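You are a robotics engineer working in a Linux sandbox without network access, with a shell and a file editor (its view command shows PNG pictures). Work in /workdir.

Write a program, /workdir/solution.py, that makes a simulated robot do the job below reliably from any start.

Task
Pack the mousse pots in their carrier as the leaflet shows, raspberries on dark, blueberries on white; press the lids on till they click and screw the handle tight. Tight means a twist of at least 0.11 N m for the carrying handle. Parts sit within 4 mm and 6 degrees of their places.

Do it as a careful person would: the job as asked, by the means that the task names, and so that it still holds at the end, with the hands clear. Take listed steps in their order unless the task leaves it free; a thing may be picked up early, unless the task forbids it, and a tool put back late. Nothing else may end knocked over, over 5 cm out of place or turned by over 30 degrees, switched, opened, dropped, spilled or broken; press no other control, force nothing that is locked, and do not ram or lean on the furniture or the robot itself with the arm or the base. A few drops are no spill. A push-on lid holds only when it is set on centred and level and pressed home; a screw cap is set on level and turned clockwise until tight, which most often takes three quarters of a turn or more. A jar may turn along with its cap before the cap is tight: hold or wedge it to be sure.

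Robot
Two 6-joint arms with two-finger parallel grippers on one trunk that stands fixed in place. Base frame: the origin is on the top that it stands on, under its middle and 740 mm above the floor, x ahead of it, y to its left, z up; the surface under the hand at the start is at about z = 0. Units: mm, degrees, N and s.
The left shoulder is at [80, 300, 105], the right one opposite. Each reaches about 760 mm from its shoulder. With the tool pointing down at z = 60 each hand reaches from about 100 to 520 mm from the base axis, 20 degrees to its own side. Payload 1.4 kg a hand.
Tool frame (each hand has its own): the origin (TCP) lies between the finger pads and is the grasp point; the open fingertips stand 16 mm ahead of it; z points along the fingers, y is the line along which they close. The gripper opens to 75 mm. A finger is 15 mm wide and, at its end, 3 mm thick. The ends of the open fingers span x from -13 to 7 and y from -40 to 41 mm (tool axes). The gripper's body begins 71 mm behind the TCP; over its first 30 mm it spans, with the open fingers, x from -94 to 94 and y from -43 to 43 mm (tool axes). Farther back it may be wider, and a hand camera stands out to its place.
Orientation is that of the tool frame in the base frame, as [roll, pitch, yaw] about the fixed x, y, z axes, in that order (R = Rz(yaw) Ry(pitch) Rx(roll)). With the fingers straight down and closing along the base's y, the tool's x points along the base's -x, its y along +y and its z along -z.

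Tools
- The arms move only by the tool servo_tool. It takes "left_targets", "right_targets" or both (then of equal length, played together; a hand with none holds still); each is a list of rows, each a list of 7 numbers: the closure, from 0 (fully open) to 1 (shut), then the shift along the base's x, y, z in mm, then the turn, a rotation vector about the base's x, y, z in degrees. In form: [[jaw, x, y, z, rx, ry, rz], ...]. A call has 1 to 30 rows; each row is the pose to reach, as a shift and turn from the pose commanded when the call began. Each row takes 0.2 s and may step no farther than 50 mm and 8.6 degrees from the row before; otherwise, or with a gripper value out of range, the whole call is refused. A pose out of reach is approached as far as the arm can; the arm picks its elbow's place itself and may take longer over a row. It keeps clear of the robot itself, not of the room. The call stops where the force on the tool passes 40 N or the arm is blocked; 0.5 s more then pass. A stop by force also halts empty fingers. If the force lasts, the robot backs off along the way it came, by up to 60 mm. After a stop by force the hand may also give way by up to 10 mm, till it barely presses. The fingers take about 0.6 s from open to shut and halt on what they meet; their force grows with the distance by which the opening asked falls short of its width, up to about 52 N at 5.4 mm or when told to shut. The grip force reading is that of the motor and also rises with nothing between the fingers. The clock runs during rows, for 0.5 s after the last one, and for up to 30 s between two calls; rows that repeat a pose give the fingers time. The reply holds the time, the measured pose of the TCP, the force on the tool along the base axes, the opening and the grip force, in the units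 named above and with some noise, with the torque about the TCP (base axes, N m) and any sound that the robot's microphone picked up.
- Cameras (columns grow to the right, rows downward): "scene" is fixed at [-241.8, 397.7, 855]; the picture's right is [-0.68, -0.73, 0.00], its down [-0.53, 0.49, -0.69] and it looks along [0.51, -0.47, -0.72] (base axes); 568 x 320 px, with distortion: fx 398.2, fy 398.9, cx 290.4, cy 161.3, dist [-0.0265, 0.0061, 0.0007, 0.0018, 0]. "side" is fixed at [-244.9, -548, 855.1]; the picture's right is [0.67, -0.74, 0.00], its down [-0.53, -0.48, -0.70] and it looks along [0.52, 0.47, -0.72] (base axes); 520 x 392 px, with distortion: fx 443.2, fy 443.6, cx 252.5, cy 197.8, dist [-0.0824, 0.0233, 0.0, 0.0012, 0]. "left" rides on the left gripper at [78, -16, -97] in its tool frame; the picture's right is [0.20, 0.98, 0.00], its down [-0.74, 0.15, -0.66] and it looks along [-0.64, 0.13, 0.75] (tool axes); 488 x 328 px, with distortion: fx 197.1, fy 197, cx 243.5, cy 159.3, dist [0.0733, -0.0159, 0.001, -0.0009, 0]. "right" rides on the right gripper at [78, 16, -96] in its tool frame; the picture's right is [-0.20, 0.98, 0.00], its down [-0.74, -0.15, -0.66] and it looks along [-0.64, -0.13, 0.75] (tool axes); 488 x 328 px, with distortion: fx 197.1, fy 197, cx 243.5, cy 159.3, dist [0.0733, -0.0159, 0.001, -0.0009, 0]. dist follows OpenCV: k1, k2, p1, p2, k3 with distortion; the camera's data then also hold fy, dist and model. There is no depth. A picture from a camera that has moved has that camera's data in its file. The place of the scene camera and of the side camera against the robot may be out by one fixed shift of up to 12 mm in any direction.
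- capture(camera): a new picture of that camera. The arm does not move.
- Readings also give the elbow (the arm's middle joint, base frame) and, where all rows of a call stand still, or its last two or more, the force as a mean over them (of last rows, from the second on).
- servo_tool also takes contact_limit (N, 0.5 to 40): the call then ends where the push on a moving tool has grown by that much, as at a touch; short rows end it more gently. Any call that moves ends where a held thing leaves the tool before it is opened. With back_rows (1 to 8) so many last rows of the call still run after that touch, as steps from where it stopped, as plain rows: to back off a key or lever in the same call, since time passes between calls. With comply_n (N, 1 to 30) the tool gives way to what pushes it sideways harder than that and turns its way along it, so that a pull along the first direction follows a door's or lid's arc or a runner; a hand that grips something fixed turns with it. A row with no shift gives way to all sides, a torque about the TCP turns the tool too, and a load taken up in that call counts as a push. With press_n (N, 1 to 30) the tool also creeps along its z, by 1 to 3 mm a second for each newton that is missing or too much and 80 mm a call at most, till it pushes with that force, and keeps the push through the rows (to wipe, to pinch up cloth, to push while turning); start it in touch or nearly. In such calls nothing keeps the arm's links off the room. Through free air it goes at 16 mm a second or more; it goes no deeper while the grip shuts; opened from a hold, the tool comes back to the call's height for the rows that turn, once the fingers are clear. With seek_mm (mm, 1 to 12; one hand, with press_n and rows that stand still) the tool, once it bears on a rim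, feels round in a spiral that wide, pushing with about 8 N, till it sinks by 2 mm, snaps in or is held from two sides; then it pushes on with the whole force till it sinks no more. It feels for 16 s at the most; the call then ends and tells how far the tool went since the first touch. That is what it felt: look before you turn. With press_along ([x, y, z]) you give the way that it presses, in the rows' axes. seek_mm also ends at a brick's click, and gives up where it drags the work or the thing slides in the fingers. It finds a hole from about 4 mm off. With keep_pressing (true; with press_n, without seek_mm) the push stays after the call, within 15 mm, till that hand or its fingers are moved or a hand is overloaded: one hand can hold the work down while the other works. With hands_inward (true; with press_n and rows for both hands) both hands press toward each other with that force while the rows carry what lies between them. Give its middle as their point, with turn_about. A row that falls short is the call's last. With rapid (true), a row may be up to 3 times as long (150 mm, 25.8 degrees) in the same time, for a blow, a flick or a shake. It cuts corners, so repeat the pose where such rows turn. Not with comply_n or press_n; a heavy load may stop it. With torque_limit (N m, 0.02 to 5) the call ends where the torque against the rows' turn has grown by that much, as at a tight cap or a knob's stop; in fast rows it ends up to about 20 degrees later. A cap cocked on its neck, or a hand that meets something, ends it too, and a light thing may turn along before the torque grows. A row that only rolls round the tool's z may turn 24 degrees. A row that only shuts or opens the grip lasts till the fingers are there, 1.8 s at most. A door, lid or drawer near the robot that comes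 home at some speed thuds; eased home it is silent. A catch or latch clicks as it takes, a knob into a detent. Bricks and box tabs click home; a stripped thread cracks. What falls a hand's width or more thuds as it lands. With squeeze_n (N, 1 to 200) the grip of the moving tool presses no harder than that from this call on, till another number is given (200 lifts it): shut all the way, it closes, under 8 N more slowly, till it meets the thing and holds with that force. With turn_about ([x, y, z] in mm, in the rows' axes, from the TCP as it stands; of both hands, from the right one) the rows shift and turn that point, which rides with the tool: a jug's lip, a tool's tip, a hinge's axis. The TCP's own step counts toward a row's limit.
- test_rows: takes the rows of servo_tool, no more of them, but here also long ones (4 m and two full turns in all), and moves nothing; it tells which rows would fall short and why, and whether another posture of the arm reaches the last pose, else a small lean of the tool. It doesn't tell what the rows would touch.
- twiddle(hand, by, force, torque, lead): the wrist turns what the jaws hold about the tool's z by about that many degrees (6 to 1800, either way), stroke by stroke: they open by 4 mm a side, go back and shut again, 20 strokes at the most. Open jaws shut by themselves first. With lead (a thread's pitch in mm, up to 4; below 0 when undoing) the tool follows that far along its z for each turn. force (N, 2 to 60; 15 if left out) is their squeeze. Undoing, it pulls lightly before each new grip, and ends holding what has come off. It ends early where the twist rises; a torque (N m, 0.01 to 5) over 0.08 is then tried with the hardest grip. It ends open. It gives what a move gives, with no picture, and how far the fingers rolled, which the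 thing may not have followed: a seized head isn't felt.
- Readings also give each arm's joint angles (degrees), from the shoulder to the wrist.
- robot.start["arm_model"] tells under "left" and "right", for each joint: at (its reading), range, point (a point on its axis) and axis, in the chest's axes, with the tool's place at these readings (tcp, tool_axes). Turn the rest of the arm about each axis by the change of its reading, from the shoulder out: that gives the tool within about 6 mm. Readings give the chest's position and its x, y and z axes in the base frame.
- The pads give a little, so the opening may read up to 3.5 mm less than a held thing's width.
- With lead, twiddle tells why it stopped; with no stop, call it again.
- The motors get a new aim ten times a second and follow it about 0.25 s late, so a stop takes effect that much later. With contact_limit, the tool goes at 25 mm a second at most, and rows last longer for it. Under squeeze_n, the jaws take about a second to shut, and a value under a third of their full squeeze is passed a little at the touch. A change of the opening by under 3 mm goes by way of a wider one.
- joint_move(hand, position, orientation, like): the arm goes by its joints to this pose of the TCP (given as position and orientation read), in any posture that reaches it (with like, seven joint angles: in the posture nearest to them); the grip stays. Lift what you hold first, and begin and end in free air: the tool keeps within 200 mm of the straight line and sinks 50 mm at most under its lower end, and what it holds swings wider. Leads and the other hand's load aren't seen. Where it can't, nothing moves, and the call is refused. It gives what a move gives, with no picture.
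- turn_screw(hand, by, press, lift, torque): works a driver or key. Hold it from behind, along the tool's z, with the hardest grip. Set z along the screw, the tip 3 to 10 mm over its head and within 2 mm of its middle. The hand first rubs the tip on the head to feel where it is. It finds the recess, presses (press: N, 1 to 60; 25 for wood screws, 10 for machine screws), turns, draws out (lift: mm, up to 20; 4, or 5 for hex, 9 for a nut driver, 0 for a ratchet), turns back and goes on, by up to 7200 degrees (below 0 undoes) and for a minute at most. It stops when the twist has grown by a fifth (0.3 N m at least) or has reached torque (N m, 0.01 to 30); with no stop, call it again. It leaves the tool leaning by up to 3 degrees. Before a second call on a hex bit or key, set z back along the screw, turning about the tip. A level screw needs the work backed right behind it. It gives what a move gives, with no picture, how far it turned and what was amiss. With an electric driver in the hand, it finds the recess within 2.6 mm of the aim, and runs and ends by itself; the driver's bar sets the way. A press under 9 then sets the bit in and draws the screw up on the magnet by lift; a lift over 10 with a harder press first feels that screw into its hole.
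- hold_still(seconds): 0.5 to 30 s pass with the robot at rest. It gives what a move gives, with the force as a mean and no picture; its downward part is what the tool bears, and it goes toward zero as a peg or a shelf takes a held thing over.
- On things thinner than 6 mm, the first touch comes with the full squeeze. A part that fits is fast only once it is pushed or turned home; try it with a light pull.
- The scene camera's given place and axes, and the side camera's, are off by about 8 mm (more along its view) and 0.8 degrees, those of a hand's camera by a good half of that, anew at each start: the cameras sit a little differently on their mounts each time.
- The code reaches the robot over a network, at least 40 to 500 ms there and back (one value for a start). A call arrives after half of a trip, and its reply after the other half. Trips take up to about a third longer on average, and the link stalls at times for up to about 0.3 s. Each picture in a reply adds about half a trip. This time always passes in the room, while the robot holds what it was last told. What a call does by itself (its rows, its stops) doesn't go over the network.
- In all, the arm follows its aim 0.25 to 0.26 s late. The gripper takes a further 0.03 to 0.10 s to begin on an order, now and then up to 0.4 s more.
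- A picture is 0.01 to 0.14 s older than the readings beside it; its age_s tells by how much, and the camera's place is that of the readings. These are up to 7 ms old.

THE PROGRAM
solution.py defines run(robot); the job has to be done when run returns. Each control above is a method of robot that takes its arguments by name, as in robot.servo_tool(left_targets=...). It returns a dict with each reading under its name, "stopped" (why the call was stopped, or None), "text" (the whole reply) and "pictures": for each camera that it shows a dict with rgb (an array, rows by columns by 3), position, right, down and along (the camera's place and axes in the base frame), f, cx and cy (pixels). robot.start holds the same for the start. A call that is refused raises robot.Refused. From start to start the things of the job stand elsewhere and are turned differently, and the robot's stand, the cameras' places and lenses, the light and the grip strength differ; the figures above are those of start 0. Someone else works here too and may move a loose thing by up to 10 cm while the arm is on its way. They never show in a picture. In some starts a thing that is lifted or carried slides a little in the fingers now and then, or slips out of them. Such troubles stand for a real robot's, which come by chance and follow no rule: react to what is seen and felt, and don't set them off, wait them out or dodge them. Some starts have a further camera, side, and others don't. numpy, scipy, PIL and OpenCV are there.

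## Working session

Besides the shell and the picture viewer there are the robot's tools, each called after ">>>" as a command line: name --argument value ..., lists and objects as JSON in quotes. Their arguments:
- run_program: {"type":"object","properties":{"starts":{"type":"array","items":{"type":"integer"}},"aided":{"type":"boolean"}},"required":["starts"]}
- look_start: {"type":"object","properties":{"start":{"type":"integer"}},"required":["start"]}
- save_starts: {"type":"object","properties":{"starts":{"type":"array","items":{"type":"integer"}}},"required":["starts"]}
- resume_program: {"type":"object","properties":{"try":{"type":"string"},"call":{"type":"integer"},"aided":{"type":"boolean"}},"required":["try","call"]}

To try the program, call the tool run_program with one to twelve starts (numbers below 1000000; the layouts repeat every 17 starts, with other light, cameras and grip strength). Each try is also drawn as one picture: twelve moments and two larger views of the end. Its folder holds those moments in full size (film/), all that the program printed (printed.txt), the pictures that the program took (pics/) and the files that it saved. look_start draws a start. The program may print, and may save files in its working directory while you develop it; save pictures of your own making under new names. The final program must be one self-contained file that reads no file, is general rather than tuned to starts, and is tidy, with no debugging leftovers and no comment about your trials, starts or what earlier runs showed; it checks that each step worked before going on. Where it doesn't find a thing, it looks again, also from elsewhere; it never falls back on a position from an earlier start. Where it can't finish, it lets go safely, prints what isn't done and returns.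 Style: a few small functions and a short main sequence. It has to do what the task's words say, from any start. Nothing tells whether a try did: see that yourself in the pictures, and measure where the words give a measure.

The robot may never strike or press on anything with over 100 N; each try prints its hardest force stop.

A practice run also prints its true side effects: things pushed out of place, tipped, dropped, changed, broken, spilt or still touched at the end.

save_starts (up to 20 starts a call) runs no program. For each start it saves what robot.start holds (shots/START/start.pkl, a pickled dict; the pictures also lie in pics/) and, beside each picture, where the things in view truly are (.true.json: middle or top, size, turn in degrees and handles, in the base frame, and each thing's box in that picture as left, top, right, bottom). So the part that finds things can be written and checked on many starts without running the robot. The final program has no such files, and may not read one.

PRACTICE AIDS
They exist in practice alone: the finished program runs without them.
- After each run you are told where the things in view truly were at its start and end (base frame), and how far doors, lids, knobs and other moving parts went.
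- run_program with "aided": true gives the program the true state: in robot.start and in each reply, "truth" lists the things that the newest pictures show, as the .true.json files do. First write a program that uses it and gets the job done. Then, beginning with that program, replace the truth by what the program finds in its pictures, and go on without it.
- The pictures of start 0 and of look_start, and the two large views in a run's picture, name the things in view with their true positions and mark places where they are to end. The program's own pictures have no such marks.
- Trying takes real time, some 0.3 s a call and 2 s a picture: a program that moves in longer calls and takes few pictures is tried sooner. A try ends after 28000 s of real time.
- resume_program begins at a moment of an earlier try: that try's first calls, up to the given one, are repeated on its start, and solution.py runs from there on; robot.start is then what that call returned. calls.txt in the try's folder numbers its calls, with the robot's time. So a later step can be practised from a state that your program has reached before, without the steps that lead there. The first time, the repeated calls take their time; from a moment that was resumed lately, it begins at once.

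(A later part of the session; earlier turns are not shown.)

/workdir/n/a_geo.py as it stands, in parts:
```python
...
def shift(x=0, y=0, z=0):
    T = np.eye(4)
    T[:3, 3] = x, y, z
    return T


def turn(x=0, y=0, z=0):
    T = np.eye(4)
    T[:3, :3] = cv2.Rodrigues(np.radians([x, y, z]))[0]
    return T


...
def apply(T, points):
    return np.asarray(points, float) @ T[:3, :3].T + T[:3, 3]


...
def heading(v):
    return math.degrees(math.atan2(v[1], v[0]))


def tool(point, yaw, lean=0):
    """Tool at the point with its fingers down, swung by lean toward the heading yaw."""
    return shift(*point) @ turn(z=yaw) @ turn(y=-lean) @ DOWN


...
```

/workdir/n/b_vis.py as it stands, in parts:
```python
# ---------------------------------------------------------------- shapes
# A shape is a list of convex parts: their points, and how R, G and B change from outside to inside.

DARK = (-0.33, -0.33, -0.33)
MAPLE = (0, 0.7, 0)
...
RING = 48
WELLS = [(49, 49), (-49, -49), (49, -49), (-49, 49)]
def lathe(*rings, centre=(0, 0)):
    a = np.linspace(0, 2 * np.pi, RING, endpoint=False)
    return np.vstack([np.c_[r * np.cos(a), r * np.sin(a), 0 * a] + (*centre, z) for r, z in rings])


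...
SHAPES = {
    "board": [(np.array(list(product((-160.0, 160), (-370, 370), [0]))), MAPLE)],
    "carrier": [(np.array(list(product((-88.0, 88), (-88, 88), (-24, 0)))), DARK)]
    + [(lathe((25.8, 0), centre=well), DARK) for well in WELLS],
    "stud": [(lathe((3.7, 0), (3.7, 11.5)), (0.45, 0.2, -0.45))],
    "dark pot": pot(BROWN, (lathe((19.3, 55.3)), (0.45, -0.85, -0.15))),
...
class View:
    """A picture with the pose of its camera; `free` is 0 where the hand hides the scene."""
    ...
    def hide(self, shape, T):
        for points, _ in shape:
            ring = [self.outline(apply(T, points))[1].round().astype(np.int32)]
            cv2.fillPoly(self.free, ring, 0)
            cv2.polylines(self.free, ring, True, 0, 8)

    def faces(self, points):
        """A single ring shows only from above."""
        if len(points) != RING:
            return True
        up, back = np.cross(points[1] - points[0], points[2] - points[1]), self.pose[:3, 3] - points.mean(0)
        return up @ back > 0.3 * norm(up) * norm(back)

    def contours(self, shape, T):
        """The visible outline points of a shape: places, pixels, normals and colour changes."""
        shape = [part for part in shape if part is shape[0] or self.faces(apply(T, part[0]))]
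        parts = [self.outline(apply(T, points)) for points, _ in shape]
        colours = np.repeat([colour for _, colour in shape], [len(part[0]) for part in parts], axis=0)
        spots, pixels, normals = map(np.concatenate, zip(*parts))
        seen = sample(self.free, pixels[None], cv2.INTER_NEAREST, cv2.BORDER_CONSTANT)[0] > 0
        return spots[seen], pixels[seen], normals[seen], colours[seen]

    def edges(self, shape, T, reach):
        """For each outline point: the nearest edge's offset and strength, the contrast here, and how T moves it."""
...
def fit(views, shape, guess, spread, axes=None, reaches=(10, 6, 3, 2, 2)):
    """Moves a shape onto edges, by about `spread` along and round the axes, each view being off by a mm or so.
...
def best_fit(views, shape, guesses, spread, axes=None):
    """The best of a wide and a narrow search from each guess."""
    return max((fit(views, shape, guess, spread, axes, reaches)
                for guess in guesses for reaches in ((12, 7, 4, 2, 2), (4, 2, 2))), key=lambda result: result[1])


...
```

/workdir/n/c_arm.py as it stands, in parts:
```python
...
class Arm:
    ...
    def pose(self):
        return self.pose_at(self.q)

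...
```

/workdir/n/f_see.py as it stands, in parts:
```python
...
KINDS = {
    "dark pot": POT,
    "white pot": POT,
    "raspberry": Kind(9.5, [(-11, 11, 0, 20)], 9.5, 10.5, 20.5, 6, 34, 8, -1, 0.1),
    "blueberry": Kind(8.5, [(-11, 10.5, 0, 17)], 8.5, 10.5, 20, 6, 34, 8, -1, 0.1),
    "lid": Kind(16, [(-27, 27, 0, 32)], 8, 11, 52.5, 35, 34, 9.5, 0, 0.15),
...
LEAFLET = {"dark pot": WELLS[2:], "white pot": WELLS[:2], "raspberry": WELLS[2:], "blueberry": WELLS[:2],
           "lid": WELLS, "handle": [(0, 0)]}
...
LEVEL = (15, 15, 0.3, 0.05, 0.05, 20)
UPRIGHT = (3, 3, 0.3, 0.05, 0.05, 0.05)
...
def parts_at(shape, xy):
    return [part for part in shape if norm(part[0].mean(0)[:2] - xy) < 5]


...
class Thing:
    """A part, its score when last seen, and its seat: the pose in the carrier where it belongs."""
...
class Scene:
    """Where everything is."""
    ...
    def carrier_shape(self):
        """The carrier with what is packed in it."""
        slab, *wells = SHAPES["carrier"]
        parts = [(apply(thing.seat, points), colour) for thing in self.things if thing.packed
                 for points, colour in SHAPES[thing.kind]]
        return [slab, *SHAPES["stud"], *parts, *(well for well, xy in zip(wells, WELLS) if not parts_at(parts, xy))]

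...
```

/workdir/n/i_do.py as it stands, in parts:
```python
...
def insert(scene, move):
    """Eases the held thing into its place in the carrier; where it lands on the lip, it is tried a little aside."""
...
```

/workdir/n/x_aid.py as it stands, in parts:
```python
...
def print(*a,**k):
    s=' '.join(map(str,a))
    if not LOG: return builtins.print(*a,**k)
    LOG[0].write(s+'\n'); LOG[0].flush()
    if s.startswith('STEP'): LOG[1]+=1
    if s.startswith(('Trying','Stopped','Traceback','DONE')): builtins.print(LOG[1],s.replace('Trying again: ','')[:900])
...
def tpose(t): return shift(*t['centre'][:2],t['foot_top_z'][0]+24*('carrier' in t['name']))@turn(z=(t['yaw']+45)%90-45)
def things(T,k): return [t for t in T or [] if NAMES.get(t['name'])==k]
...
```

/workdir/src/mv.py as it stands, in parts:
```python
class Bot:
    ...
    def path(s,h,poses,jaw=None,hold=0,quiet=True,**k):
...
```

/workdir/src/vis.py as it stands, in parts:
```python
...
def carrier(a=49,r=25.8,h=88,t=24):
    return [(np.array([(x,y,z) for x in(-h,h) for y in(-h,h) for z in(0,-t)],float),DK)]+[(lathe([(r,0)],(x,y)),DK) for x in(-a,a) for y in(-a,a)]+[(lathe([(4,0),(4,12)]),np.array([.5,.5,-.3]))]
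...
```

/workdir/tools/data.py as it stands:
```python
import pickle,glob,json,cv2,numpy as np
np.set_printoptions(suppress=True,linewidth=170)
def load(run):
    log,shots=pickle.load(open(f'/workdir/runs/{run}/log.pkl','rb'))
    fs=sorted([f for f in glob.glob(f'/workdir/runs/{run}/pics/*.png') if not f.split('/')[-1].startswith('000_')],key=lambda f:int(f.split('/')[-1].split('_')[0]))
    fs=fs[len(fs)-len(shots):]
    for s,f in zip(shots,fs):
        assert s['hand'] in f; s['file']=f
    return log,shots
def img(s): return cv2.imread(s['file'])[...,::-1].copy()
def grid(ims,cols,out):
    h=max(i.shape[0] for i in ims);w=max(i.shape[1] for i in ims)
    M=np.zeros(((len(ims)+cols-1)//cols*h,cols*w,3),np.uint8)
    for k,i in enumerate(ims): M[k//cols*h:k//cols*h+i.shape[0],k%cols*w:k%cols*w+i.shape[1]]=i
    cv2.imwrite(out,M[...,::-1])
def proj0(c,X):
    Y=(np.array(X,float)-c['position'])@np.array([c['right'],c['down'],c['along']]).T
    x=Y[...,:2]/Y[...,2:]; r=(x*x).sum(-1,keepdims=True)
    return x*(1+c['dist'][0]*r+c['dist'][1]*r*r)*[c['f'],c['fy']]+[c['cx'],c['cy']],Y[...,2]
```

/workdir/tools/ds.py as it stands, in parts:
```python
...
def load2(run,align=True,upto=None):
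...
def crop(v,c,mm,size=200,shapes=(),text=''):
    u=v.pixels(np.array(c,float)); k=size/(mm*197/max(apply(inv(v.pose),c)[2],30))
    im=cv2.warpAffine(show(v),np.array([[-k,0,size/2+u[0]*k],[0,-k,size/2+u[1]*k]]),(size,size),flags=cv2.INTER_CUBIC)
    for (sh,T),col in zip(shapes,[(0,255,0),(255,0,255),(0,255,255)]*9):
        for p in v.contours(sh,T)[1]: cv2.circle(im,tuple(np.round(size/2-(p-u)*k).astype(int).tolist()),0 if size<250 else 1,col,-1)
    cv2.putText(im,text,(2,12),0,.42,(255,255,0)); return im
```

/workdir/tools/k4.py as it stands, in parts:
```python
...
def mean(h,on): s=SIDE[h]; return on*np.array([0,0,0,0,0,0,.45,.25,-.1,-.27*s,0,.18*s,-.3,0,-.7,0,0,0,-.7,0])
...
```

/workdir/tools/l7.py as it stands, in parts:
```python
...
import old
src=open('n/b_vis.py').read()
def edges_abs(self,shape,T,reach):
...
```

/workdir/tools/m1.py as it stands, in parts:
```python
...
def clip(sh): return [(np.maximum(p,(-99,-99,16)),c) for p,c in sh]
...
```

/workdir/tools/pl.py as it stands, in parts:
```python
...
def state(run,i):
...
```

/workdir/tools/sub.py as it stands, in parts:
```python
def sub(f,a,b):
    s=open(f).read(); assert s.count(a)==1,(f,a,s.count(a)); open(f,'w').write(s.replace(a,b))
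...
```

```bash
cd /workdir && for r in 55 57 60 62 53; do echo "=== $r"; HIDE=" entry \| round \| push " ./lg 028_start$r 12 14 | head -42; done
```

```text
=== 55
STEP lid [-49. 49.] 955
 v144 seen [ 267.9 -322.7 30.8] T0.0 s0.69 | err [ 0.9 0.3 -0.2] T0
 plan right cost 2.0 lean 15 room 22 inset 0,0 goal [353. -98. 73.] tip 0 n 8 [ -5. -12. 136. 44. -2. 3.] [34. 16. 93. 59. 0. -3.]
 v145 hover [ 268.7 -322.2 30.8] T0.0 s0.75 | err [ 1.7 0.8 -0.2] T0
 #973 t1306 grip [ 0.9 0.5 -0.5 0.2 -0.4 -0.2] F [0.0, 0.9, -0.2] w 52.5 clicked
 v146 gripped [ 268.8 -321.6 30.8] T0.0 s0.75 | err [ 1.8 -0.6 -0.2] T0
 carrier s0.50 [-1.3 2.9 0.2 -0.8] | err [-0.4 1.6 0.2]
 local s0.67 [350.8 -93.82 73.16] 
 v148 held 0.58/0.51 [ 0.7 0.4 0.7 -0. -0.9 -0. ] [353.2 -94.5 133.6] T0.2 s0.75 | err [ 1.2 1.5 -0.4] T1
 carrier s0.43 [ 0.4 -0.6 0.3 -0.1] | err [0.1 1. 0.3]
 local s0.55 [351.21 -94.18 73.32] must
 #987 t1321 lip [ 0.9 0.5 3.8 0. -0.1 -0.1] F [0.6, 0.8, 0.1] w 52.5 
 ! #989 heard: snap
 #990 t1328 down [ 1. 1. -0.5 0.1 -0.4 -0. ] F [0.1, 0.0, -0.2] w 52.5 clicked
 v149 seat [351.6 -94. 89.9] T0.0 s0.70 | err [0.6 0. 0.9] T0
 carrier s0.39 [ 0.3 -0.3 0.4 0.2] | err [0.4 0.7 0.4]
 local s0.20 [351.54 -94.05 73.39] 
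 off 0.1 true [0. 0.] z89.0 T0
STEP handle [0. 0.] 994
 v150 seen [ 475. -384.1 72.3] T0.0 s0.85 | err [ 0. -1.1 0.3] T0
 plan right cost 1.1 lean 30 room 22 inset 0,0 goal [409. -56. 43.] tip 0 n 5 [-11. 18. 88. 48. 0. -1.] [34. 18. 81. 54. 2. -2.]
 v151 hover [ 474.8 -383.5 72.5] T0.0 s0.78 | err [-0.2 -0.5 0.5] T0
 #1012 t1352 grip [ 0.4 -0.1 -1.2 0.2 -0.3 -0.1] F [0.9, -0.1, 0.3] w 34.6 clicked
 v152 gripped [ 474.8 -383.6 72.5] T0.0 s0.78 | err [-0.2 -0.6 0.5] T0
 v154 held 0.75/0.74 [0.1 0.8 0.3 0.1 0.5 0. ] [407.5 -56.8 148.1] T0.4 s0.78 | err [-1.5 0.2 0.1] T1
 carrier s0.30 [ 0.3 -0.2 0.3 0.6] | err [0.8 0.5 0.3]
 local s0.00 [409.76 -56.49 43.26] 
 #1026 t1369 lip [-1.4 -0.2 0.4 -0.2 -0.1 0.1] F [1.2, 0.4, -0.8] w 34.6 
 #1027 t1370 down [-1.2 -0.3 0.2 -0.1 -0.1 0. ] F [0.8, 0.7, 4.5] w 34.6 
 v155 seat [409.1 -57.5 100.2] T0.0 s0.64 | err [ 0.1 -0.5 0.2] T0
 carrier s0.25 [-0.3 -1.6 0.7 -0.6] | err [ 0.5 -1.1 0.7]
Trying again: the carrier is not where it was.
 carrier s0.43 [ 1.2 -1.3 0.2 -0.6] | err [ 2. -0.8 0.2]
 v157 seen [413. -58.8 96.3] T0.0 s0.79 | err [ 4. -1.8 -3.7] T0
 plan right cost 1.0 lean 30 room 22 inset 0,0 goal [411. -58. 43.] tip 0 n 5 [ 32. 19. 80. 55. 7. -12.] [33. 18. 80. 54. 2. -2.]
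 v158 hover [411.1 -55.5 96.6] T0.0 s0.64 | err [ 2.1 1.5 -3.4] T0
 #1052 t1398 grip [-0.8 -0.1 -0.6 0.1 -0.1 -0.1] F [-0.1, -0.7, -0.7] w 34.4 
 v159 gripped [410.7 -55.2 96.6] T0.0 s0.64 | err [ 1.7 1.8 -3.4] T0
 v161 held 0.73/0.70 [-0.4 0.4 2.6 -0. -0.2 0. ] [408.2 -58.5 146.8] T0.4 s0.64 | err [ 0.2 1.5 -0.2] T2
 carrier s0.29 [-1.9 -0.1 0.2 1.1] | err [1.1 0.1 0.2]
 local s0.00 [409.14 -57.87 43.18] 
 #1068 t1413 MISS [ 1.2 1.3 7.9 0.4 -0.6 0. ] F [-1.0, -1.4, -1.4] w 34.4 
=== 57
STEP lid [-49. 49.] 987
 v145 seen [ 281.8 -309.1 30.8] T0.0 s0.70 | err [ 0.8 -0.1 -0.2] T0
 plan right cost 1.6 lean 15 room 22 inset 0,0 goal [285. -9. 73.] tip 0 n 8 [ -2. -11. 135. 43. 0. -1.] [52. 17. 91. 58. 0. 2.]
 v146 hover [ 282.5 -309.1 30.9] T0.0 s0.77 | err [ 1.5 -0.1 -0.1] T0
 #1005 t1441 grip [-0.6 0.4 -0.2 -0.1 -0.1 -0.3] F [-0.2, -1.0, 0.5] w 52.1 clicked
 v147 gripped [ 282.5 -308.7 30.9] T0.0 s0.77 | err [ 1.5 1.3 -0.1] T0
 carrier s0.46 [-1.2 0.6 -0. -0.5] | err [-0.2 1.1 -0. ]
 local s0.66 [283. -7.98 72.98] 
 v149 held 0.47/0.30 [ 0.2 -0.1 2. -0. -2.8 -0. ] [283.6 -6.9 135.6] T0.2 s0.77 | err [ 1.6 1.1 -0.4] T0
 carrier s0.43 [0.6 0.1 0.1 0. ] | err [0.4 1.2 0.1]
 local s0.59 [283.37 -7.83 73.07] must
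 #1020 t1458 lip [ 0.2 0.6 5.2 0.2 -0.2 -0.1] F [0.6, 1.2, 1.5] w 52.1 
 ! #1022 heard: snap
 #1023 t1465 down [ 0.3 0.7 -0.1 0.2 -0.3 0.2] F [0.6, -0.6, -2.8] w 52.1 clicked
 v150 seat [283.3 -7.8 89.6] T0.0 s0.69 | err [0.3 0.2 0.6] T0
 carrier s0.42 [0.1 2.5 0.1 0.1] | err [0.5 3.7 0.1]
 local s0.27 [283.99 -7.5 73.09] 
 off 0.7 true [0. 0.] z89.0 T0
STEP handle [0. 0.] 1027
 v151 seen [507.2 -16.2 72.4] T0.0 s0.86 | err [ 2.2 -1.2 0.4] T0
 plan right cost 2.5 lean 40 room 22 inset 0,0 goal [333. 44. 43.] tip 0 n 5 [33. 32. 71. 39. -3. 4.] [51. 10. 94. 37. -1. 2.]
 v152 hover [506.3 -17.1 72.7] T0.0 s0.74 | err [ 1.3 -2.1 0.7] T0
 #1052 t1497 grip [ 0.3 1.1 -1.5 0.1 0.3 0.3] F [0.1, 0.7, 1.0] w 34.6 clicked
 v153 gripped [506. -16.4 72.7] T0.0 s0.74 | err [ 1. -1.4 0.7] T0
 v155 held 0.70/0.70 [ 0.3 -0. -0. -0. -0.4 0. ] [333.3 41.2 143.2] T0.4 s0.74 | err [0.3 0.2 1.2] T1
 carrier s0.32 [ 0.7 -1.7 0.4 0.3] | err [1.1 2. 0.4]
 local s0.00 [334.13 42.04 43.39] 
 #1068 t1514 MISS [ 0.7 2.2 8.5 0.4 -0.4 0. ] F [0.4, -2.1, -1.2] w 34.6 
 v156 held 0.72/0.67 [0.1 0.1 0.2 0. 0.9 0. ] [334.5 43.2 146.8] T0.4 s0.74 | err [0.5 0.2 0.8] T0
 carrier s0.40 [ 2.5 -1.5 0.1 2. ] | err [3.7 0.5 0.1]
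 local s0.00 [336.66 40.53 43.09] 
 #1077 t1524 MISS [ 1.6 2.7 8.8 0.9 -0.7 0.3] F [0.4, -0.3, -0.3] w 34.6 
 v157 held 0.77/0.74 [0.1 0.3 0.1 0. 0.6 0. ] [337.7 40.3 146.6] T0.3 s0.74 | err [ 0.7 -0.7 0.6] T0
 carrier s0.40 [ 0.7 -0.6 0. -0.2] | err [ 4.4 -0. 0. ]
 local s0.00 [337.4 39.96 43.02] 
 #1088 t1536 MISS [ 1.8 1.8 9. 0.6 -0.5 -0.1] F [0.0, -0.6, 0.1] w 34.6 
 v158 held 0.78/0.77 [-0.1 -0.3 0.4 -0.1 0.3 -0. ] [337.8 39.9 143.9] T0.2 s0.74 | err [-0.2 -0.1 0.9] T0
 carrier s0.39 [-1.2 1.3 0. 0.2] | err [3.2 1.3 0. ]
 local s0.00 [336.25 41.28 43.01] 
 #1099 t1548 MISS [ 1.8 1.8 8.9 0.5 -0.7 -0.1] F [0.0, 0.1, -0.7] w 34.6 
 v159 held 0.76/0.75 [ 0.1 -0.2 0. -0. 0.2 0. ] [335.8 42.8 146.4] T0.1 s0.74 | err [-0.2 0.8 0.4] T1
 carrier s0.41 [-0.3 0.3 0.1 0.1] | err [2.9 1.6 0.1]
=== 60
STEP lid [-49. 49.] 2123
 v225 seen [ 237.3 -129.4 30.9] T0.0 s0.71 | err [-0.7 0.6 -0.1] T0
 plan right cost 2.2 lean 20 room 22 inset 0,0 goal [257. 54. 73.] tip 0 n 8 [ 40. -10. 135. 39. 8. -15.] [59. 20. 88. 54. 3. 2.]
 v226 hover [ 238.9 -129. 31.3] T0.0 s0.78 | err [0.9 1. 0.3] T0
 #2145 t2882 grip [-0.4 0.7 0.7 0.4 -0.2 0.3] F [0.3, -0.5, 0.1] w 52.6 clicked
 v227 gripped [ 238.3 -128.6 31.3] T0.0 s0.78 | err [0.3 1.4 0.3] T0
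 carrier s0.48 [ 0.2 -0.6 0.3 0.6] | err [-0.3 -0.5 0.3]
 local s0.66 [255.82 53.45 73.14] 
 v229 held 0.72/0.66 [-0. -0. 1.8 -0. -3.2 0. ] [256.8 54.5 132.8] T0.5 s0.78 | err [-0.2 0.5 0.8] T0
 carrier s0.35 [-0.1 0.3 0.5 -0.2] | err [-0.5 -0.2 0.5]
 local s0.59 [256.19 54.11 73.48] must
 #2162 t2904 lip [-0.1 -0.1 1.2 0.1 -0.2 0.1] F [-0.4, 0.7, 0.2] w 52.6 
 ! #2165 heard: snap
 #2166 t2913 down [ 0.3 0.4 0.5 0.3 -0.3 0.1] F [-1.4, -0.5, -0.6] w 52.6 clicked
 v230 seat [256.8 54. 89.5] T0.0 s0.74 | err [0.8 0. 0.5] T0
 carrier s0.32 [ 0.3 -0.6 0.2 -0.2] | err [-0.2 -0.8 0.2]
 local s0.26 [256.61 53.52 73.29] 
 off 0.6 true [0. 0.] z89.0 T0
STEP handle [0. 0.] 2170
 v231 seen [ 478.5 -277.1 72.3] T0.0 s0.85 | err [-0.5 -1.1 0.3] T0
 plan right cost 0.8 lean 25 room 22 inset 0,0 goal [306. 4. 43.] tip 0 n 4 [ 2. 22. 81. 55. 0. 6.] [49. 13. 85. 59. 3. 2.]
 v232 hover [ 477.6 -277.6 72.6] T0.0 s0.78 | err [-1.4 -1.6 0.6] T0
 #2191 t2946 grip [ 0.6 -1. -0. -0. -0. -0.1] F [0.8, 1.0, 0.9] w 34.4 clicked
 v233 gripped [ 477.5 -278.6 72.6] T0.0 s0.78 | err [-1.5 -1.6 0.6] T0
 v235 held 0.72/0.71 [ 0.1 0.4 0.4 0. 0.2 -0. ] [302.8 2.3 145.6] T0.4 s0.78 | err [-0.2 -1.7 0.6] T1
 carrier s0.46 [-0.1 0.5 0.4 0. ] | err [-0.2 -0.3 0.4]
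 local s0.90 [305.83 2.62 43.31] 
 #2207 t2968 lip [ 0.2 0.4 1.6 -0.1 0.1 -0. ] F [0.6, -0.2, -0.9] w 34.4 
 #2208 t2969 down [ 0.7 0.6 0.9 0.1 -0.1 0.2] F [-0.5, 2.1, 2.1] w 34.4 
 v236 seat [305.7 2.8 100.4] T0.0 s0.75 | err [-0.3 -2.2 0.4] T0
 carrier s0.48 [ 0.4 -1.1 0.4 0.1] | err [ 0.1 -1.4 0.4]
 local s0.00 [306.13 3.6 43.41] 
 off 0.9 true [0. 0.] z100.0 T0
STEP screw
 stroke left 17 30 [-55. 26. 69. 86. 27. -84.] [-42. 26. 69. 86. -32. 89.]
 carrier s0.26 [-0.4 0.8 0.5 -0.5] | err [-0.3 -0.6 0.5]
Trying again: the carrier is not where it was.
 stroke left 17 30 [-55. 26. 69. 86. 27. -84.] [-42. 26. 69. 86. -32. 89.]
 carrier s0.26 [-0.4 0.8 0.4 -0.5] | err [-0.2 -0.6 0.4]
Trying again: the carrier is not where it was.
 stroke left 17 30 [-55. 26. 69. 86. 27. -84.] [-42. 26. 69. 86. -32. 89.]
 carrier s0.26 [-0.4 0.8 0.4 -0.5] | err [-0.2 -0.6 0.4]
=== 62
STEP lid [-49. 49.] 822
 v122 seen [ 493.8 -126.1 30.9] T0.0 s0.73 | err [ 1.8 -1.1 -0.1] T0
 plan right cost 2.2 lean 20 room 22 inset 0,0 goal [ 235. -135. 73.] tip 0 n 6 [21. 38. 75. 49. 0. 3.] [ 41. -15. 125. 52. 3. -3.]
 v123 hover [ 494. -126.2 31. ] T0.0 s0.71 | err [ 2. -1.2 0. ] T0
 #837 t1264 grip [ 0.2 -0.3 -2. 0. 0. -0.2] F [0.6, 1.1, 2.7] w 52.4 clicked
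 v124 gripped [ 494.1 -126.6 31. ] T0.0 s0.71 | err [ 2.1 -1.6 0. ] T0
 carrier s0.53 [-1.7 -0.1 0.4 0.6] | err [-1.5 2.6 0.4]
 local s0.71 [ 233.82 -135.52 73.29] 
 v126 held 0.67/0.56 [-0.1 0. 1.8 0. -2.7 -0. ] [ 231.8 -137.1 134. ] T0.4 s0.71 | err [-0.2 1.9 1. ] T0
 carrier s0.39 [ 1. 0.6 0.5 -0.2] | err [-0.5 3.2 0.5]
 local s0.58 [ 234.91 -135.21 73.38] must
 #851 t1281 lip [-0. 0.3 1.8 0. 0. 0.1] F [-0.6, -0.1, 1.2] w 52.4 
 ! #853 heard: snap
 #854 t1288 down [ 0.3 0.6 1. 0.1 -0.2 0. ] F [-0.1, 0.4, 0.2] w 52.4 clicked
 v127 seat [ 235.8 -134.7 89.4] T0.0 s0.72 | err [0.8 2.3 0.4] T0
 carrier s0.37 [ 0.3 -0.2 0.4 -0. ] | err [-0.2 3. 0.4]
 local s0.24 [ 235.14 -135.57 73.37] 
 off 1.1 true [0. 0.] z89.0 T0
STEP handle [0. 0.] 858
 v132 seen [ 334.7 -364.3 32.2] T88.0 s0.67 | err [-0.3 0.7 1.2] T87
 plan right cost 9.7 lean 70 room 22 inset 0,0 goal [214. -69. 43.] tip 0 n 88 [-30. 35. 86. 75. 18. 19.] [ 37. -45. 153. 9. 35. -16.]
 v133 hover [ 333.8 -364.9 32.3] T88.0 s0.79 | err [-1.2 0.1 1.3] T87
 #907 t1350 PUSH [-0.1 -0.9 1.3 -0.4 -0.3 -0.1] F [1.7, -1.7, 5.6] w 55.8 clicked
 #909 t1353 grip [ 0.3 -1.4 2.1 -0. 0.2 -0.1] F [-0.5, 0.3, 0.7] w 34.0 clicked
 v134 gripped [ 333.6 -365. 32.3] T88.0 s0.79 | err [-0.4 0. 1.3] T87
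 v136 held 0.71/0.69 [-0.4 -0.2 -0.4 0.1 -0.5 -0. ] [214.1 -68.2 144.3] T0.5 s0.79 | err [1.1 0.8 1.3] T2
 carrier s0.45 [3.2 3.4 0.5 1. ] | err [3. 6.4 0.5]
 local s0.00 [216.99 -65.58 43.5 ] 
 #926 t1378 MISS [ 4.7 5.3 9.5 1.1 -1.4 0.3] F [0.1, 0.4, 0.8] w 34.0 
 v137 held 0.71/0.70 [-1.2 -0.3 -0.3 -0. -2.9 0. ] [218.7 -64.3 143. ] T2.8 s0.79 | err [1.7 1.7 1. ] T1
 carrier s0.44 [-0.3 -0.3 0.4 -0.1] | err [2.7 6.1 0.4]
 local s0.00 [216.72 -65.87 43.42] 
 #937 t1391 MISS [ 1.3 2.6 7.5 0.7 -0.6 -0.2] F [0.2, -0.7, -0.2] w 34.0 
 v138 held 0.71/0.69 [1. 0.4 0.4 0.2 8.5 0. ] [215.5 -70.8 143.8] T8.6 s0.79 | err [-0.5 -1.8 1.8] T4
 carrier s0.35 [ 1.6 -0. 0.3 1. ] | err [4.3 6.1 0.3]
 local s0.00 [218.34 -65.89 43.34] 
 #945 t1400 MISS [ 3.7 3.7 7.3 0.9 -0.9 0. ] F [0.8, -0.3, 0.3] w 34.0 
 v139 held 0.76/0.73 [-0.8 -0.8 -0.2 -0.1 -8.1 0. ] [221.1 -60.1 147.1] T8.7 s0.79 | err [1.1 3.9 1.1] T5
 carrier s0.69 [ 0.6 -1.8 0.3 0.3] | err [5. 4.3 0.3]
 local s0.00 [218.96 -67.67 43.27] 
 #956 t1413 MISS [ 4. 3.5 8.9 1. -0.9 -0. ] F [0.2, 0.5, -1.4] w 34.0 
 v140 held 0.70/0.70 [-1.3 -0.1 -0.3 -0.1 -0.8 0. ] [219.8 -68.3 143.6] T0.8 s0.79 | err [1.8 2.7 0.6] T4
=== 53
STEP lid [-49. 49.] 1365
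 v164 seen [203.9 -68.4 31. ] T0.0 s0.65 | err [ 0.9 4.6 -0. ] T0
 plan right cost 1.5 lean 15 room 22 inset 0,0 goal [ 277. -279. 73.] tip 0 n 14 [ 59. -3. 127. 39. 0. 6.] [ 5. -18. 126. 55. 1. 4.]
 v165 hover [204.5 -69.3 31. ] T0.0 s0.73 | err [1.5 3.7 0. ] T0
 #1379 t1912 grip [ 0.5 0.2 -1.7 0.1 0.1 0. ] F [-0.2, -0.9, 1.2] w 52.2 clicked
 v166 gripped [204.7 -69.5 31. ] T0.0 s0.73 | err [ 1.7 2.5 -1. ] T0
 carrier s0.49 [ 0.1 -0.7 0.1 -0.5] | err [0.6 1.7 0.1]
 local s0.66 [ 276.94 -279.58 73.09] 
 v168 held 0.71/0.63 [ 0.6 -0.1 1.4 -0. -2. -0. ] [ 276.4 -278.8 136.3] T0.5 s0.73 | err [ 1.4 1.2 -0.7] T1
 carrier s0.46 [-0.4 -0.1 0.1 0.5] | err [0.2 1.6 0.1]
 local s0.59 [ 277.24 -279.26 73.15] must
 #1396 t1933 lip [-0.4 -0.4 1.7 0.3 0.2 -0.1] F [0.2, -0.3, 0.4] w 52.2 
 ! #1398 heard: snap
 #1399 t1940 down [ 0.3 -0.3 -0.1 0.2 0. -0.1] F [0.2, 0.8, 0.1] w 52.2 clicked
 v169 seat [ 277.9 -278.9 89. ] T0.0 s0.66 | err [ 0.9 1.1 -0. ] T0
 carrier s0.39 [-0.3 0.3 0.2 -0.1] | err [-0.1 1.9 0.2]
 local s0.23 [ 276.6 -279.06 73.18] 
 off 1.3 true [0. 0.] z89.0 T0
STEP handle [0. 0.] 1403
 v170 seen [ 453.1 -221.2 72. ] T0.0 s0.79 | err [ 0.1 1.8 -0. ] T0
 plan right cost 0.6 lean 20 room 22 inset 0,0 goal [ 236. -223. 43.] tip 0 n 4 [11. 17. 85. 56. 1. 3.] [ 23. -28. 120. 67. 1. 3.]
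 v171 hover [ 452.5 -222. 72. ] T0.0 s0.62 | err [-0.5 1. -0. ] T0
 #1420 t1964 grip [ 0.5 0.1 0.2 0.3 -0.2 0.2] F [-0.7, 0.2, 0.0] w 34.3 clicked
 v172 gripped [ 452.5 -222. 72. ] T0.0 s0.62 | err [-0.5 -1. -0. ] T1
 v174 held 0.66/0.66 [ 0. -0.2 0.4 -0.2 -0.3 0. ] [ 235.6 -225. 144.5] T0.6 s0.62 | err [-0.4 1. 1.5] T1
 carrier s0.46 [ 0.9 0.2 0.3 -0. ] | err [0.8 2.2 0.3]
 local s0.91 [ 236.71 -223.99 43.22] 
 #1435 t1982 MISS [ 0.4 -0.2 8.7 0.3 -0.7 0.1] F [-0.9, -1.0, 0.6] w 34.3 
 v175 held 0.67/0.66 [-0.1 0.1 0.1 -0.1 0.3 0. ] [ 237.2 -222. 143.5] T0.9 s0.62 | err [-0.8 2. 0.5] T1
 carrier s0.48 [-0.3 0.6 0.2 0.2] | err [0.5 2.8 0.2]
 local s0.89 [ 236. -223.72 43.09] 
 #1443 t1991 lip [-1. 0.6 0.9 0.4 0.3 -0.1] F [1.1, -2.4, -1.7] w 34.3 
 #1444 t1992 down [-0.7 0.7 0.7 0.4 0. -0.4] F [1.4, -1.4, 3.5] w 34.3 
 v176 seat [ 234.6 -223.3 100.4] T0.0 s0.60 | err [-0.4 1.7 0.4] T0
 carrier s0.49 [-0.3 -0.9 0.1 -0.5] | err [1.2 1.9 0.1]
 local s0.00 [ 236.15 -223.08 43.09] 
 off 1.6 true [0. 0.] z100.0 T0
STEP screw
 stroke right 17 10 [ 27. -19. 114. 80. 11. -72.] [ 18. -19. 114. 81. -8. 79.]
 carrier s0.41 [-0.3 0.9 0.1 0.2] | err [0.9 2.8 0.1]
 local s0.47 [ 234.96 -222.42 39.46] 
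 #1468 t2026 stroke 155 [-0.03, 0.02, 0.06, 0.04, 0.03, 0.04, 0.03, 0.0, 0.03, 0.05, 0.02] [ 0.5 -0.6 -1.4 -0.5 -0.5 0.9] F [1.1, 0.2, 3.4] w 34.7 
```

```bash
cd /workdir && export OMP_NUM_THREADS=1 OPENBLAS_NUM_THREADS=1; cat tools/old.py | head -20; cat tools/n1.py; python3 tools/n1.py 028_start62 028_start57 028_start60; ls runs
```

```text
import sys; sys.path[:0]=['tools']
from data import *
import glob as _g
for _f in sorted(_g.glob('n/[a-w]_*.py')): exec(open(_f).read())
exec(open('n/x_aid.py').read())
def oview(s):
    v=View(dict(s['cam'],rgb=img(s)),s['T']); v.free[212:]=0; v.hide(fingers(s['read'][s['hand']+'_grip_width']),s['T']@inv(s['M'])); return v
# history of berry offsets (truth) and carrier pose by step
import pickle,sys,numpy as np,re
for run in sys.argv[1:]:
    d=pickle.load(open(f'runs/{run}/data.pkl','rb'))
    steps=[int(l.split()[-1]) for l in open(f'runs/{run}/log.txt') if l.startswith('STEP') and 'screw' not in l]
    H={}
    for v in d['views']:
        T=v['truth'] or []; s=sum(v['n']>x for x in steps)
        for t in T:
            if 'carrier' in t['name']: k='C'; val=(*map(int,t['centre'][:2]),int(t['yaw']))
            elif 'berry' in t['name'] and 80<t['centre'][2]<85:
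                P=[p for p in T if 'mousse pot' in p['name'] and np.hypot(*np.subtract(t['centre'],p['centre'])[:2])<9]
                if not P: continue
                k=(t['name'][0],*np.sign(np.subtract(P[0]['centre'],H['C'][-1][1]))[:2]); val=tuple(map(int,np.subtract(t['centre'],P[0]['centre'])[:2]))
            else: continue
            h=H.setdefault(k,[])
            if not h or h[-1][1]!=val: h.append((s,val))
    print(run)
    for k,h in H.items(): print('  ',k[0],' '.join(f"{s}:{','.join(map(str,v))}" for s,v in h))
028_start62
   C 0:214,-72,153 13:215,-71,153 13:214,-73,153
   r 5:-1,0 11:-1,-1 13:-1,0 13:-1,-1 13:-1,0
   r 6:-1,0 10:-1,-1 13:-1,0 13:-1,-2
   b 7:-1,1 13:-1,0 13:-1,-1
   b 8:-2,-1 10:-2,0 11:-1,0 12:-2,0 13:-2,-1 13:-3,-1
028_start57
   C 0:333,40,-90
   r 5:0,-1 11:-1,-1
   r 6:0,0 12:0,-1
   b 7:1,0
   b 8:-2,0
028_start60
   C 0:306,5,-180
   r 5:2,1 5:3,3 5:2,1 5:2,-1 9:1,-1 11:2,0 13:1,0
   r 6:-2,-2 6:-2,-1 6:-1,2 6:-2,0 13:-1,0
   b 7:-1,-1 9:0,-2 13:1,-2
   b 8:-1,-1 13:-2,-1
002_start11
003_start12
004_start11
004_start2
004_start6
004_start9
005_start2
005_start5
005_start8
005_start9
006_start12
007_start12
007_start4
008_start12
009_start12
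010_start12
011_start12
012_start12
013_start12
014_start17
014_start18
014_start19
014_start20
014_start22
014_start23
014_start25
014_start26
014_start28
014_start30
014_start31
014_start32
015_start12
015_start4
015_start5
016_start11
016_start12
016_start2
016_start4
017_start11
017_start14
017_start2
017_start6
017_start8
017_start9
018_start11
018_start12
018_start14
018_start3
018_start4
018_start6
018_start8
018_start9
019_start14
020_start9
021_start14
022_start0
022_start1
022_start10
022_start13
022_start15
022_start16
022_start5
022_start7
023_start0
024_start0
025_start36
025_start40
025_start42
025_start43
025_start45
025_start48
026_start11
026_start12
026_start14
026_start15
026_start16
026_start2
026_start4
026_start6
026_start8
026_start9
027_start15
028_start53
028_start55
028_start57
028_start60
028_start62
028_start65
028_start66
```

```bash
cd /workdir && export OMP_NUM_THREADS=1 OPENBLAS_NUM_THREADS=1; cat > tools/o1.py <<'E'
# o1.py RUN:i,j : full views with the full-carrier overlay at the believed pose
from ds import *
from pl import state
ims=[]
for a in sys.argv[1:]:
    run,ii=a.split(':'); V,arms,d=load2(run,align=False)
    for i in map(int,ii.split(',')):
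        v=V[i]; sc,_=state(run,i); st=v.state
        if st['held'] is not None: th=sc.things[st['held']]; v.hide(SHAPES[th.kind],v.tool@st['in_hand'])
        ims.append(crop(v,sc.carrier[:3,3],300,480,[(sc.carrier_shape(),sc.carrier)],f'{run} v{i}'))
n=min(3,len(ims))
while len(ims)%n: ims.append(ims[0]*0)
cv2.imwrite('v/a.png',np.vstack([np.hstack(ims[i:i+n]) for i in range(0,len(ims),n)])[...,::-1])
E
rm -f v/a.png; python3 tools/o1.py 028_start55:154,155 028_start57:155 028_start60:237 028_start62:136 028_start53:174
```

```text
(no output)
```

View /workdir/v/a.png

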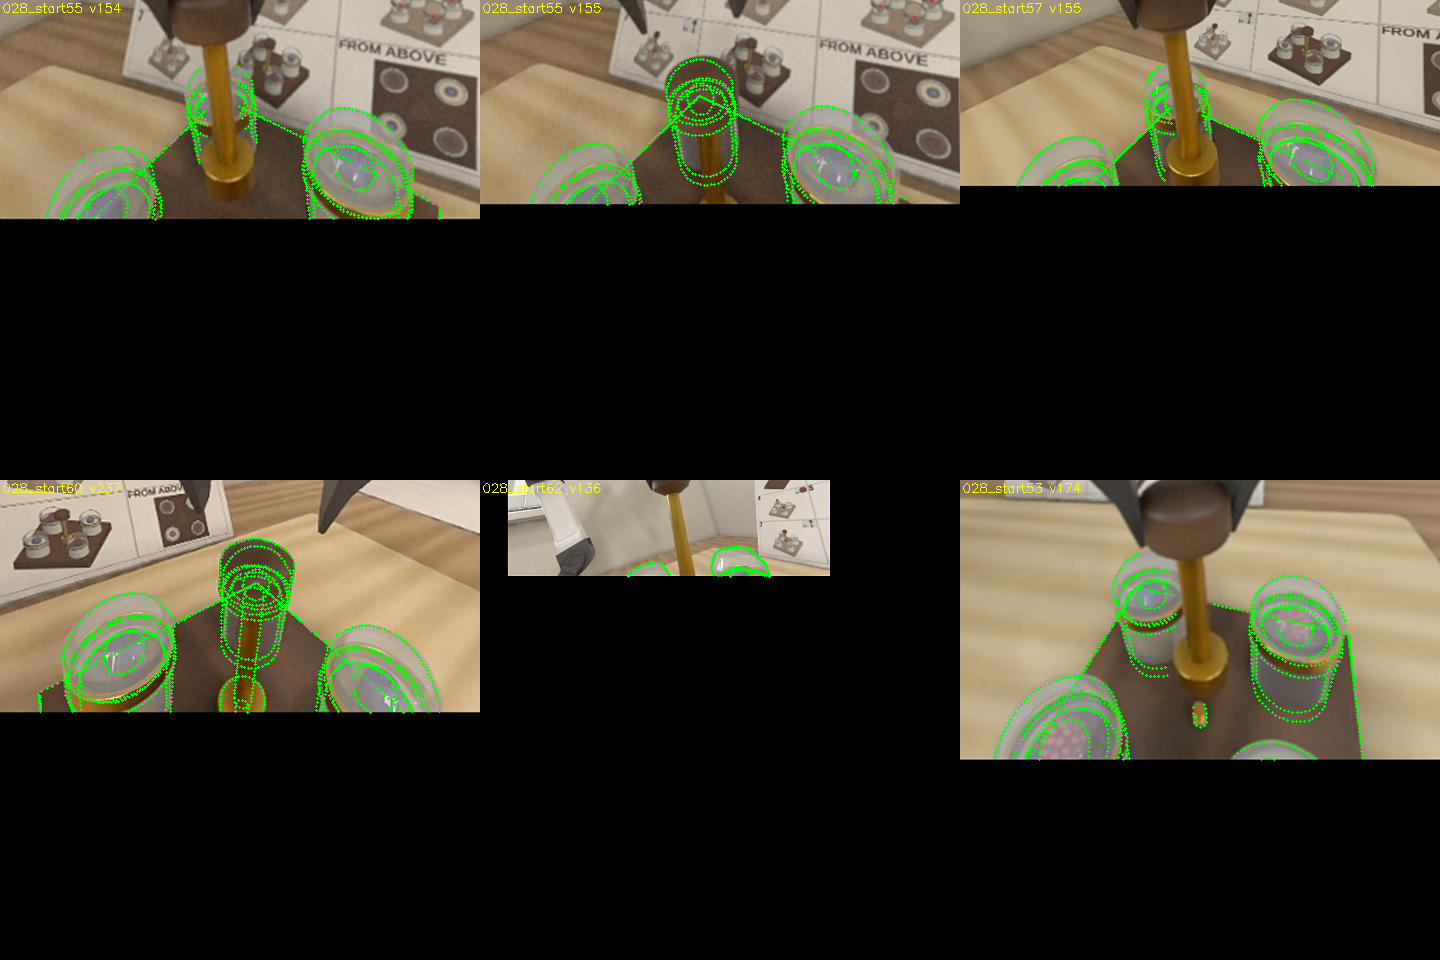

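```bash
cd /workdir && export OMP_NUM_THREADS=1 OPENBLAS_NUM_THREADS=1; cp -r n n_bak_1150; cat tools/sub.py; cat > /tmp/e.py <<'E'
import sys; sys.path.insert(0,'tools')
from sub import *
sub('n/b_vis.py','''    def contours(self, shape, T):
        """The visible outline points of a shape: places, pixels, normals and colour changes."""
        shape = [part for part in shape if part is shape[0] or self.faces(apply(T, part[0]))]
''','''    def behind(self, column, spots):
        """Which spots an upright column hides."""
        foot, top = column.reshape(2, RING, 3).mean(1)
        rays, ends = self.pose[:3, 3] - spots, (foot - spots, top - spots)
        nearest = (rays * ends[0])[:, :2].sum(1) / (rays * rays)[:, :2].sum(1)
        along = np.clip(np.maximum(nearest, 0), *(end[:, 2] / rays[:, 2] for end in ends))
        return (along >= 0) & (norm((along[:, None] * rays - ends[0])[:, :2], axis=1) < norm(column[0] - foot))

    def contours(self, shape, T):
        """The visible outline points of a shape: places, pixels, normals and colour changes."""
        columns = [apply(T, points) for points, colour in shape if not colour]
        shape = [shape[0], *(part for part in shape[1:] if part[1] and self.faces(apply(T, part[0])))]
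''')
sub('n/b_vis.py','''cv2.BORDER_CONSTANT)[0] > 0
        return spots[seen]''','''cv2.BORDER_CONSTANT)[0] > 0
        for column in columns:
            seen &= ~self.behind(column, spots)
        return spots[seen]''')
sub('n/b_vis.py','''# A shape is a list of convex parts: their points, and how R, G and B change from outside to inside.
''','''# A shape is a list of convex parts: their points, and how R, G and B change from outside to inside.
# A part without a colour only hides what is behind it.
''')
E
python3 /tmp/e.py; cat > tools/o2.py <<'E'
# evaluate carrier fits
from ds import *
from pl import state
import time
def shape_v(sc,mode,without=None):
    slab,*wells=SHAPES['carrier']; P=[t for t in sc.things if t.packed and t is not without]
    parts=[(apply(t.seat,p),c) for t in P for p,c in SHAPES[t.kind]]
    if mode>=1: parts=[(np.maximum(p,(-99,-99,0)),c) for p,c in parts]
    cols=[]
    if mode>=2:
        m={2:5,3:2.5}[mode]
        cols=[(apply(t.seat,lathe((r-m,z0),(r-m,z1-(m if t.kind!='lid' else 6)))),None) for t in P for r0,r,z0,z1 in KINDS[t.kind].solid if r0<0 and r>m]
    return [slab,*SHAPES['stud'],*parts,*(w for w,xy in zip(wells,WELLS) if not parts_at(parts,xy)),*cols]
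def cases(runs):
    for run in runs:
        V,arms,d=load2(run,align=False)
        for i,v in enumerate(V):
            if not v.tag or v.tag[0] not in('held','seat') or not things(v.truth,'carrier'): continue
            st=v.state; sc=Scene.__new__(Scene); sc.carrier=st['carrier']; sc.things=[]
            for (k,P,s,seat),pl in zip(st['things'],sum(LEAFLET.values(),[])):
                t=Thing(k,pl); t.pose,t.score,t.packed=P,s,seat is not None; sc.things.append(t)
            v.hide(SHAPES[v.tag[1]],v.tag[2])
            yield run,i,v,sc
if __name__=='__main__':
  R={}
  for run,i,v,sc in cases(sys.argv[1:]):
    n=sum(t.packed for t in sc.things); key=(min(n//4,3) if n<8 else n,v.tag[0])
    if sum(1 for r in R.get(key,[]) if r[0]==run)>=2: continue
    Tt=tpose(things(v.truth,'carrier')[0]); Tt=Tt@turn(z=90*round(heading((inv(Tt)@sc.carrier)[:,0])/90)); row=[]
    for mode in range(4):
        sh=shape_v(sc,mode); seen,s=best_fit([v],sh,[Tt],LEVEL)
        a=np.random.rand()*6.28; r=30+40*np.random.rand(); s2=best_fit([v],sh,[shift(r*np.cos(a),r*np.sin(a))@Tt],LEVEL)
        row.append((s,norm((seen-Tt)[:2,3]),s2[1]*(norm((s2[0]-seen)[:2,3])>5)))
    R.setdefault(key,[]).append((run,i,row))
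  for k in sorted(R):
    A=np.array([r[2] for r in R[k]]); print(k,len(A),' | '.join(f'{A[:,m,0].min():.2f} {A[:,m,0].mean():.2f} e{A[:,m,1].mean():.1f}/{A[:,m,1].max():.1f} n{A[:,m,2].max():.2f}' for m in range(4)))
E
time python3 tools/o2.py 028_start{53,55,57,60,62,65,66}
```

```text
def sub(f,a,b):
    s=open(f).read(); assert s.count(a)==1,(f,a,s.count(a)); open(f,'w').write(s.replace(a,b))
def block(f,start,end,new):
    s=open(f).read(); i=s.index(start); j=s.index(end,i+1) if end else len(s); open(f,'w').write(s[:i]+new+s[j:])
(0, 'held') 14 0.63 0.88 e1.3/2.4 n0.50 | 0.66 0.88 e1.3/2.4 n0.26 | 0.68 0.88 e1.3/2.4 n0.39 | 0.68 0.89 e1.3/2.4 n0.62
(0, 'seat') 14 0.58 0.85 e1.5/3.4 n0.31 | 0.64 0.86 e1.5/3.4 n0.35 | 0.65 0.86 e1.5/3.4 n0.43 | 0.70 0.87 e1.5/3.4 n0.19
(1, 'held') 14 0.50 0.56 e1.6/2.9 n0.12 | 0.49 0.62 e1.8/2.8 n0.19 | 0.57 0.68 e1.7/2.8 n0.13 | 0.55 0.73 e1.7/2.7 n0.09
(1, 'seat') 14 0.50 0.57 e2.0/4.7 n0.18 | 0.50 0.63 e1.9/4.1 n0.24 | 0.54 0.67 e1.9/4.1 n0.10 | 0.59 0.73 e1.9/4.2 n0.12
(8, 'held') 8 0.40 0.48 e1.7/2.7 n0.08 | 0.45 0.57 e1.7/2.5 n0.12 | 0.51 0.61 e1.7/2.5 n0.12 | 0.55 0.65 e1.6/2.4 n0.05
(8, 'seat') 7 0.40 0.49 e1.9/3.4 n0.11 | 0.46 0.58 e1.5/2.5 n0.10 | 0.55 0.64 e1.5/2.5 n0.09 | 0.60 0.69 e1.6/2.5 n0.08
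(9, 'held') 7 0.36 0.51 e1.9/2.6 n0.12 | 0.44 0.56 e1.8/2.5 n0.13 | 0.56 0.62 e1.7/2.5 n0.05 | 0.59 0.66 e1.8/2.5 n0.06
(9, 'seat') 7 0.41 0.56 e1.3/2.9 n0.10 | 0.48 0.62 e1.3/2.8 n0.13 | 0.63 0.70 e1.3/2.8 n0.09 | 0.70 0.76 e1.3/2.5 n0.09
(10, 'held') 7 0.35 0.44 e2.2/3.0 n0.04 | 0.39 0.48 e2.0/2.6 n0.17 | 0.53 0.63 e1.9/3.0 n0.12 | 0.60 0.70 e1.9/3.0 n0.11
(10, 'seat') 7 0.35 0.43 e1.8/2.7 n0.11 | 0.39 0.47 e1.7/2.5 n0.09 | 0.53 0.61 e1.6/2.5 n0.08 | 0.59 0.70 e1.6/2.4 n0.12
(11, 'held') 7 0.35 0.43 e1.7/3.3 n0.13 | 0.37 0.49 e1.7/3.5 n0.16 | 0.57 0.66 e1.7/3.3 n0.10 | 0.64 0.75 e1.7/3.2 n0.22
(11, 'seat') 9 0.32 0.39 e2.1/4.1 n0.15 | 0.35 0.45 e1.8/4.2 n0.12 | 0.56 0.63 e1.6/3.1 n0.16 | 0.63 0.70 e1.8/4.3 n0.13
(12, 'held') 11 0.29 0.41 e2.5/7.0 n0.41 | 0.29 0.42 e2.4/7.0 n0.09 | 0.47 0.60 e1.7/2.8 n0.43 | 0.52 0.64 e1.7/2.8 n0.08
(12, 'seat') 7 0.25 0.45 e2.0/3.6 n0.06 | 0.28 0.47 e2.0/3.6 n0.10 | 0.53 0.60 e1.8/2.6 n0.07 | 0.58 0.66 e1.8/2.6 n0.22
real	1m36.791s
user	1m35.621s
sys	0m0.757s
```

```bash
cd /workdir && export OMP_NUM_THREADS=1 OPENBLAS_NUM_THREADS=1; cat > tools/o3.py <<'E'
# evaluate local fits: berry - pot offset against the truth
from o2 import *
R={}
for run,i,v,sc in cases(sys.argv[1:]):
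    kind=v.tag[1]
    if 'berry' not in kind: continue
    P=v.tag[2]; w=min(WELLS,key=lambda w:norm(apply(sc.carrier,(*w,0))[:2]-P[:2,3]))
    th=[t for t in sc.things if t.kind==kind and tuple(t.seat[:2,3])==w]
    if not th: continue
    th=th[0]; pots=[p['centre'] for k in('dark pot','white pot') for p in things(v.truth,k)]
    if not pots or not things(v.truth,kind): continue
    tp=np.array(min(pots,key=lambda p:norm(p[:2]-P[:2,3]))); tb=np.array(min(things(v.truth,kind),key=lambda t:norm(t['centre'][:2]-P[:2,3]))['centre'])
    if v.tag[0]=='seat':
        if norm((tp-tb)[:2])>7: continue
        P=best_fit([View(v.picture,v.pose)],SHAPES[kind],[P],UPRIGHT)[0]
    row=[]
    for mode in range(4):
        sh=shape_v(sc,mode,th); seen,s=best_fit([v],sh,[sc.carrier],LEVEL)
        loc=[p for p in parts_at(sh[1:],w) if p[1]]+[p for p in sh if not p[1]]
        seen,s=fit([v],loc,seen,UPRIGHT,reaches=(4,2,2))
        e=(P-seen@th.seat)[:3,3]-(tb-tp); e=turn(z=90-heading(v.tool[:,1]))[:3,:3]@e
        row.append((s,*e[:2]))
    R.setdefault((kind,v.tag[0]),[]).append(row)
for k in sorted(R):
    A=np.array(R[k]); print(k,len(A))
    for m in range(4): print(f'   {m} s{A[:,m,0].min():.2f} {A[:,m,0].mean():.2f} mean',A[:,m,1:].mean(0),'sd',A[:,m,1:].std(0))
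E
time python3 tools/o3.py 028_start{53,55,57,60,62,65,66}
```

```text
('blueberry', 'held') 16
   0 s0.51 0.62 mean [-0.16  0.11] sd [0.73 0.52]
   1 s0.59 0.74 mean [0.53 0.18] sd [0.81 0.57]
   2 s0.59 0.74 mean [0.54 0.18] sd [0.81 0.57]
   3 s0.53 0.74 mean [0.74 0.19] sd [0.96 0.54]
('blueberry', 'seat') 48
   0 s0.32 0.50 mean [ 0.39 -0.02] sd [0.97 0.33]
   1 s0.34 0.60 mean [ 0.94 -0.05] sd [0.72 0.37]
   2 s0.34 0.60 mean [ 1.05 -0.04] sd [0.95 0.37]
   3 s0.27 0.60 mean [ 1.12 -0.05] sd [0.65 0.38]
('raspberry', 'held') 19
   0 s0.51 0.58 mean [-0.23 -0.06] sd [1.23 0.46]
   1 s0.55 0.67 mean [ 0.78 -0.01] sd [1.09 0.47]
   2 s0.55 0.67 mean [ 0.81 -0.01] sd [1.07 0.48]
   3 s0.53 0.78 mean [ 0.68 -0.01] sd [1.14 0.46]
('raspberry', 'seat') 57
   0 s0.47 0.62 mean [-0.36 -0.04] sd [0.7  0.51]
   1 s0.44 0.68 mean [ 0.78 -0.06] sd [0.78 0.45]
   2 s0.44 0.68 mean [ 0.79 -0.06] sd [0.79 0.45]
   3 s0.43 0.80 mean [ 0.57 -0.05] sd [0.77 0.44]
real	0m55.891s
user	0m54.979s
sys	0m0.670s
```

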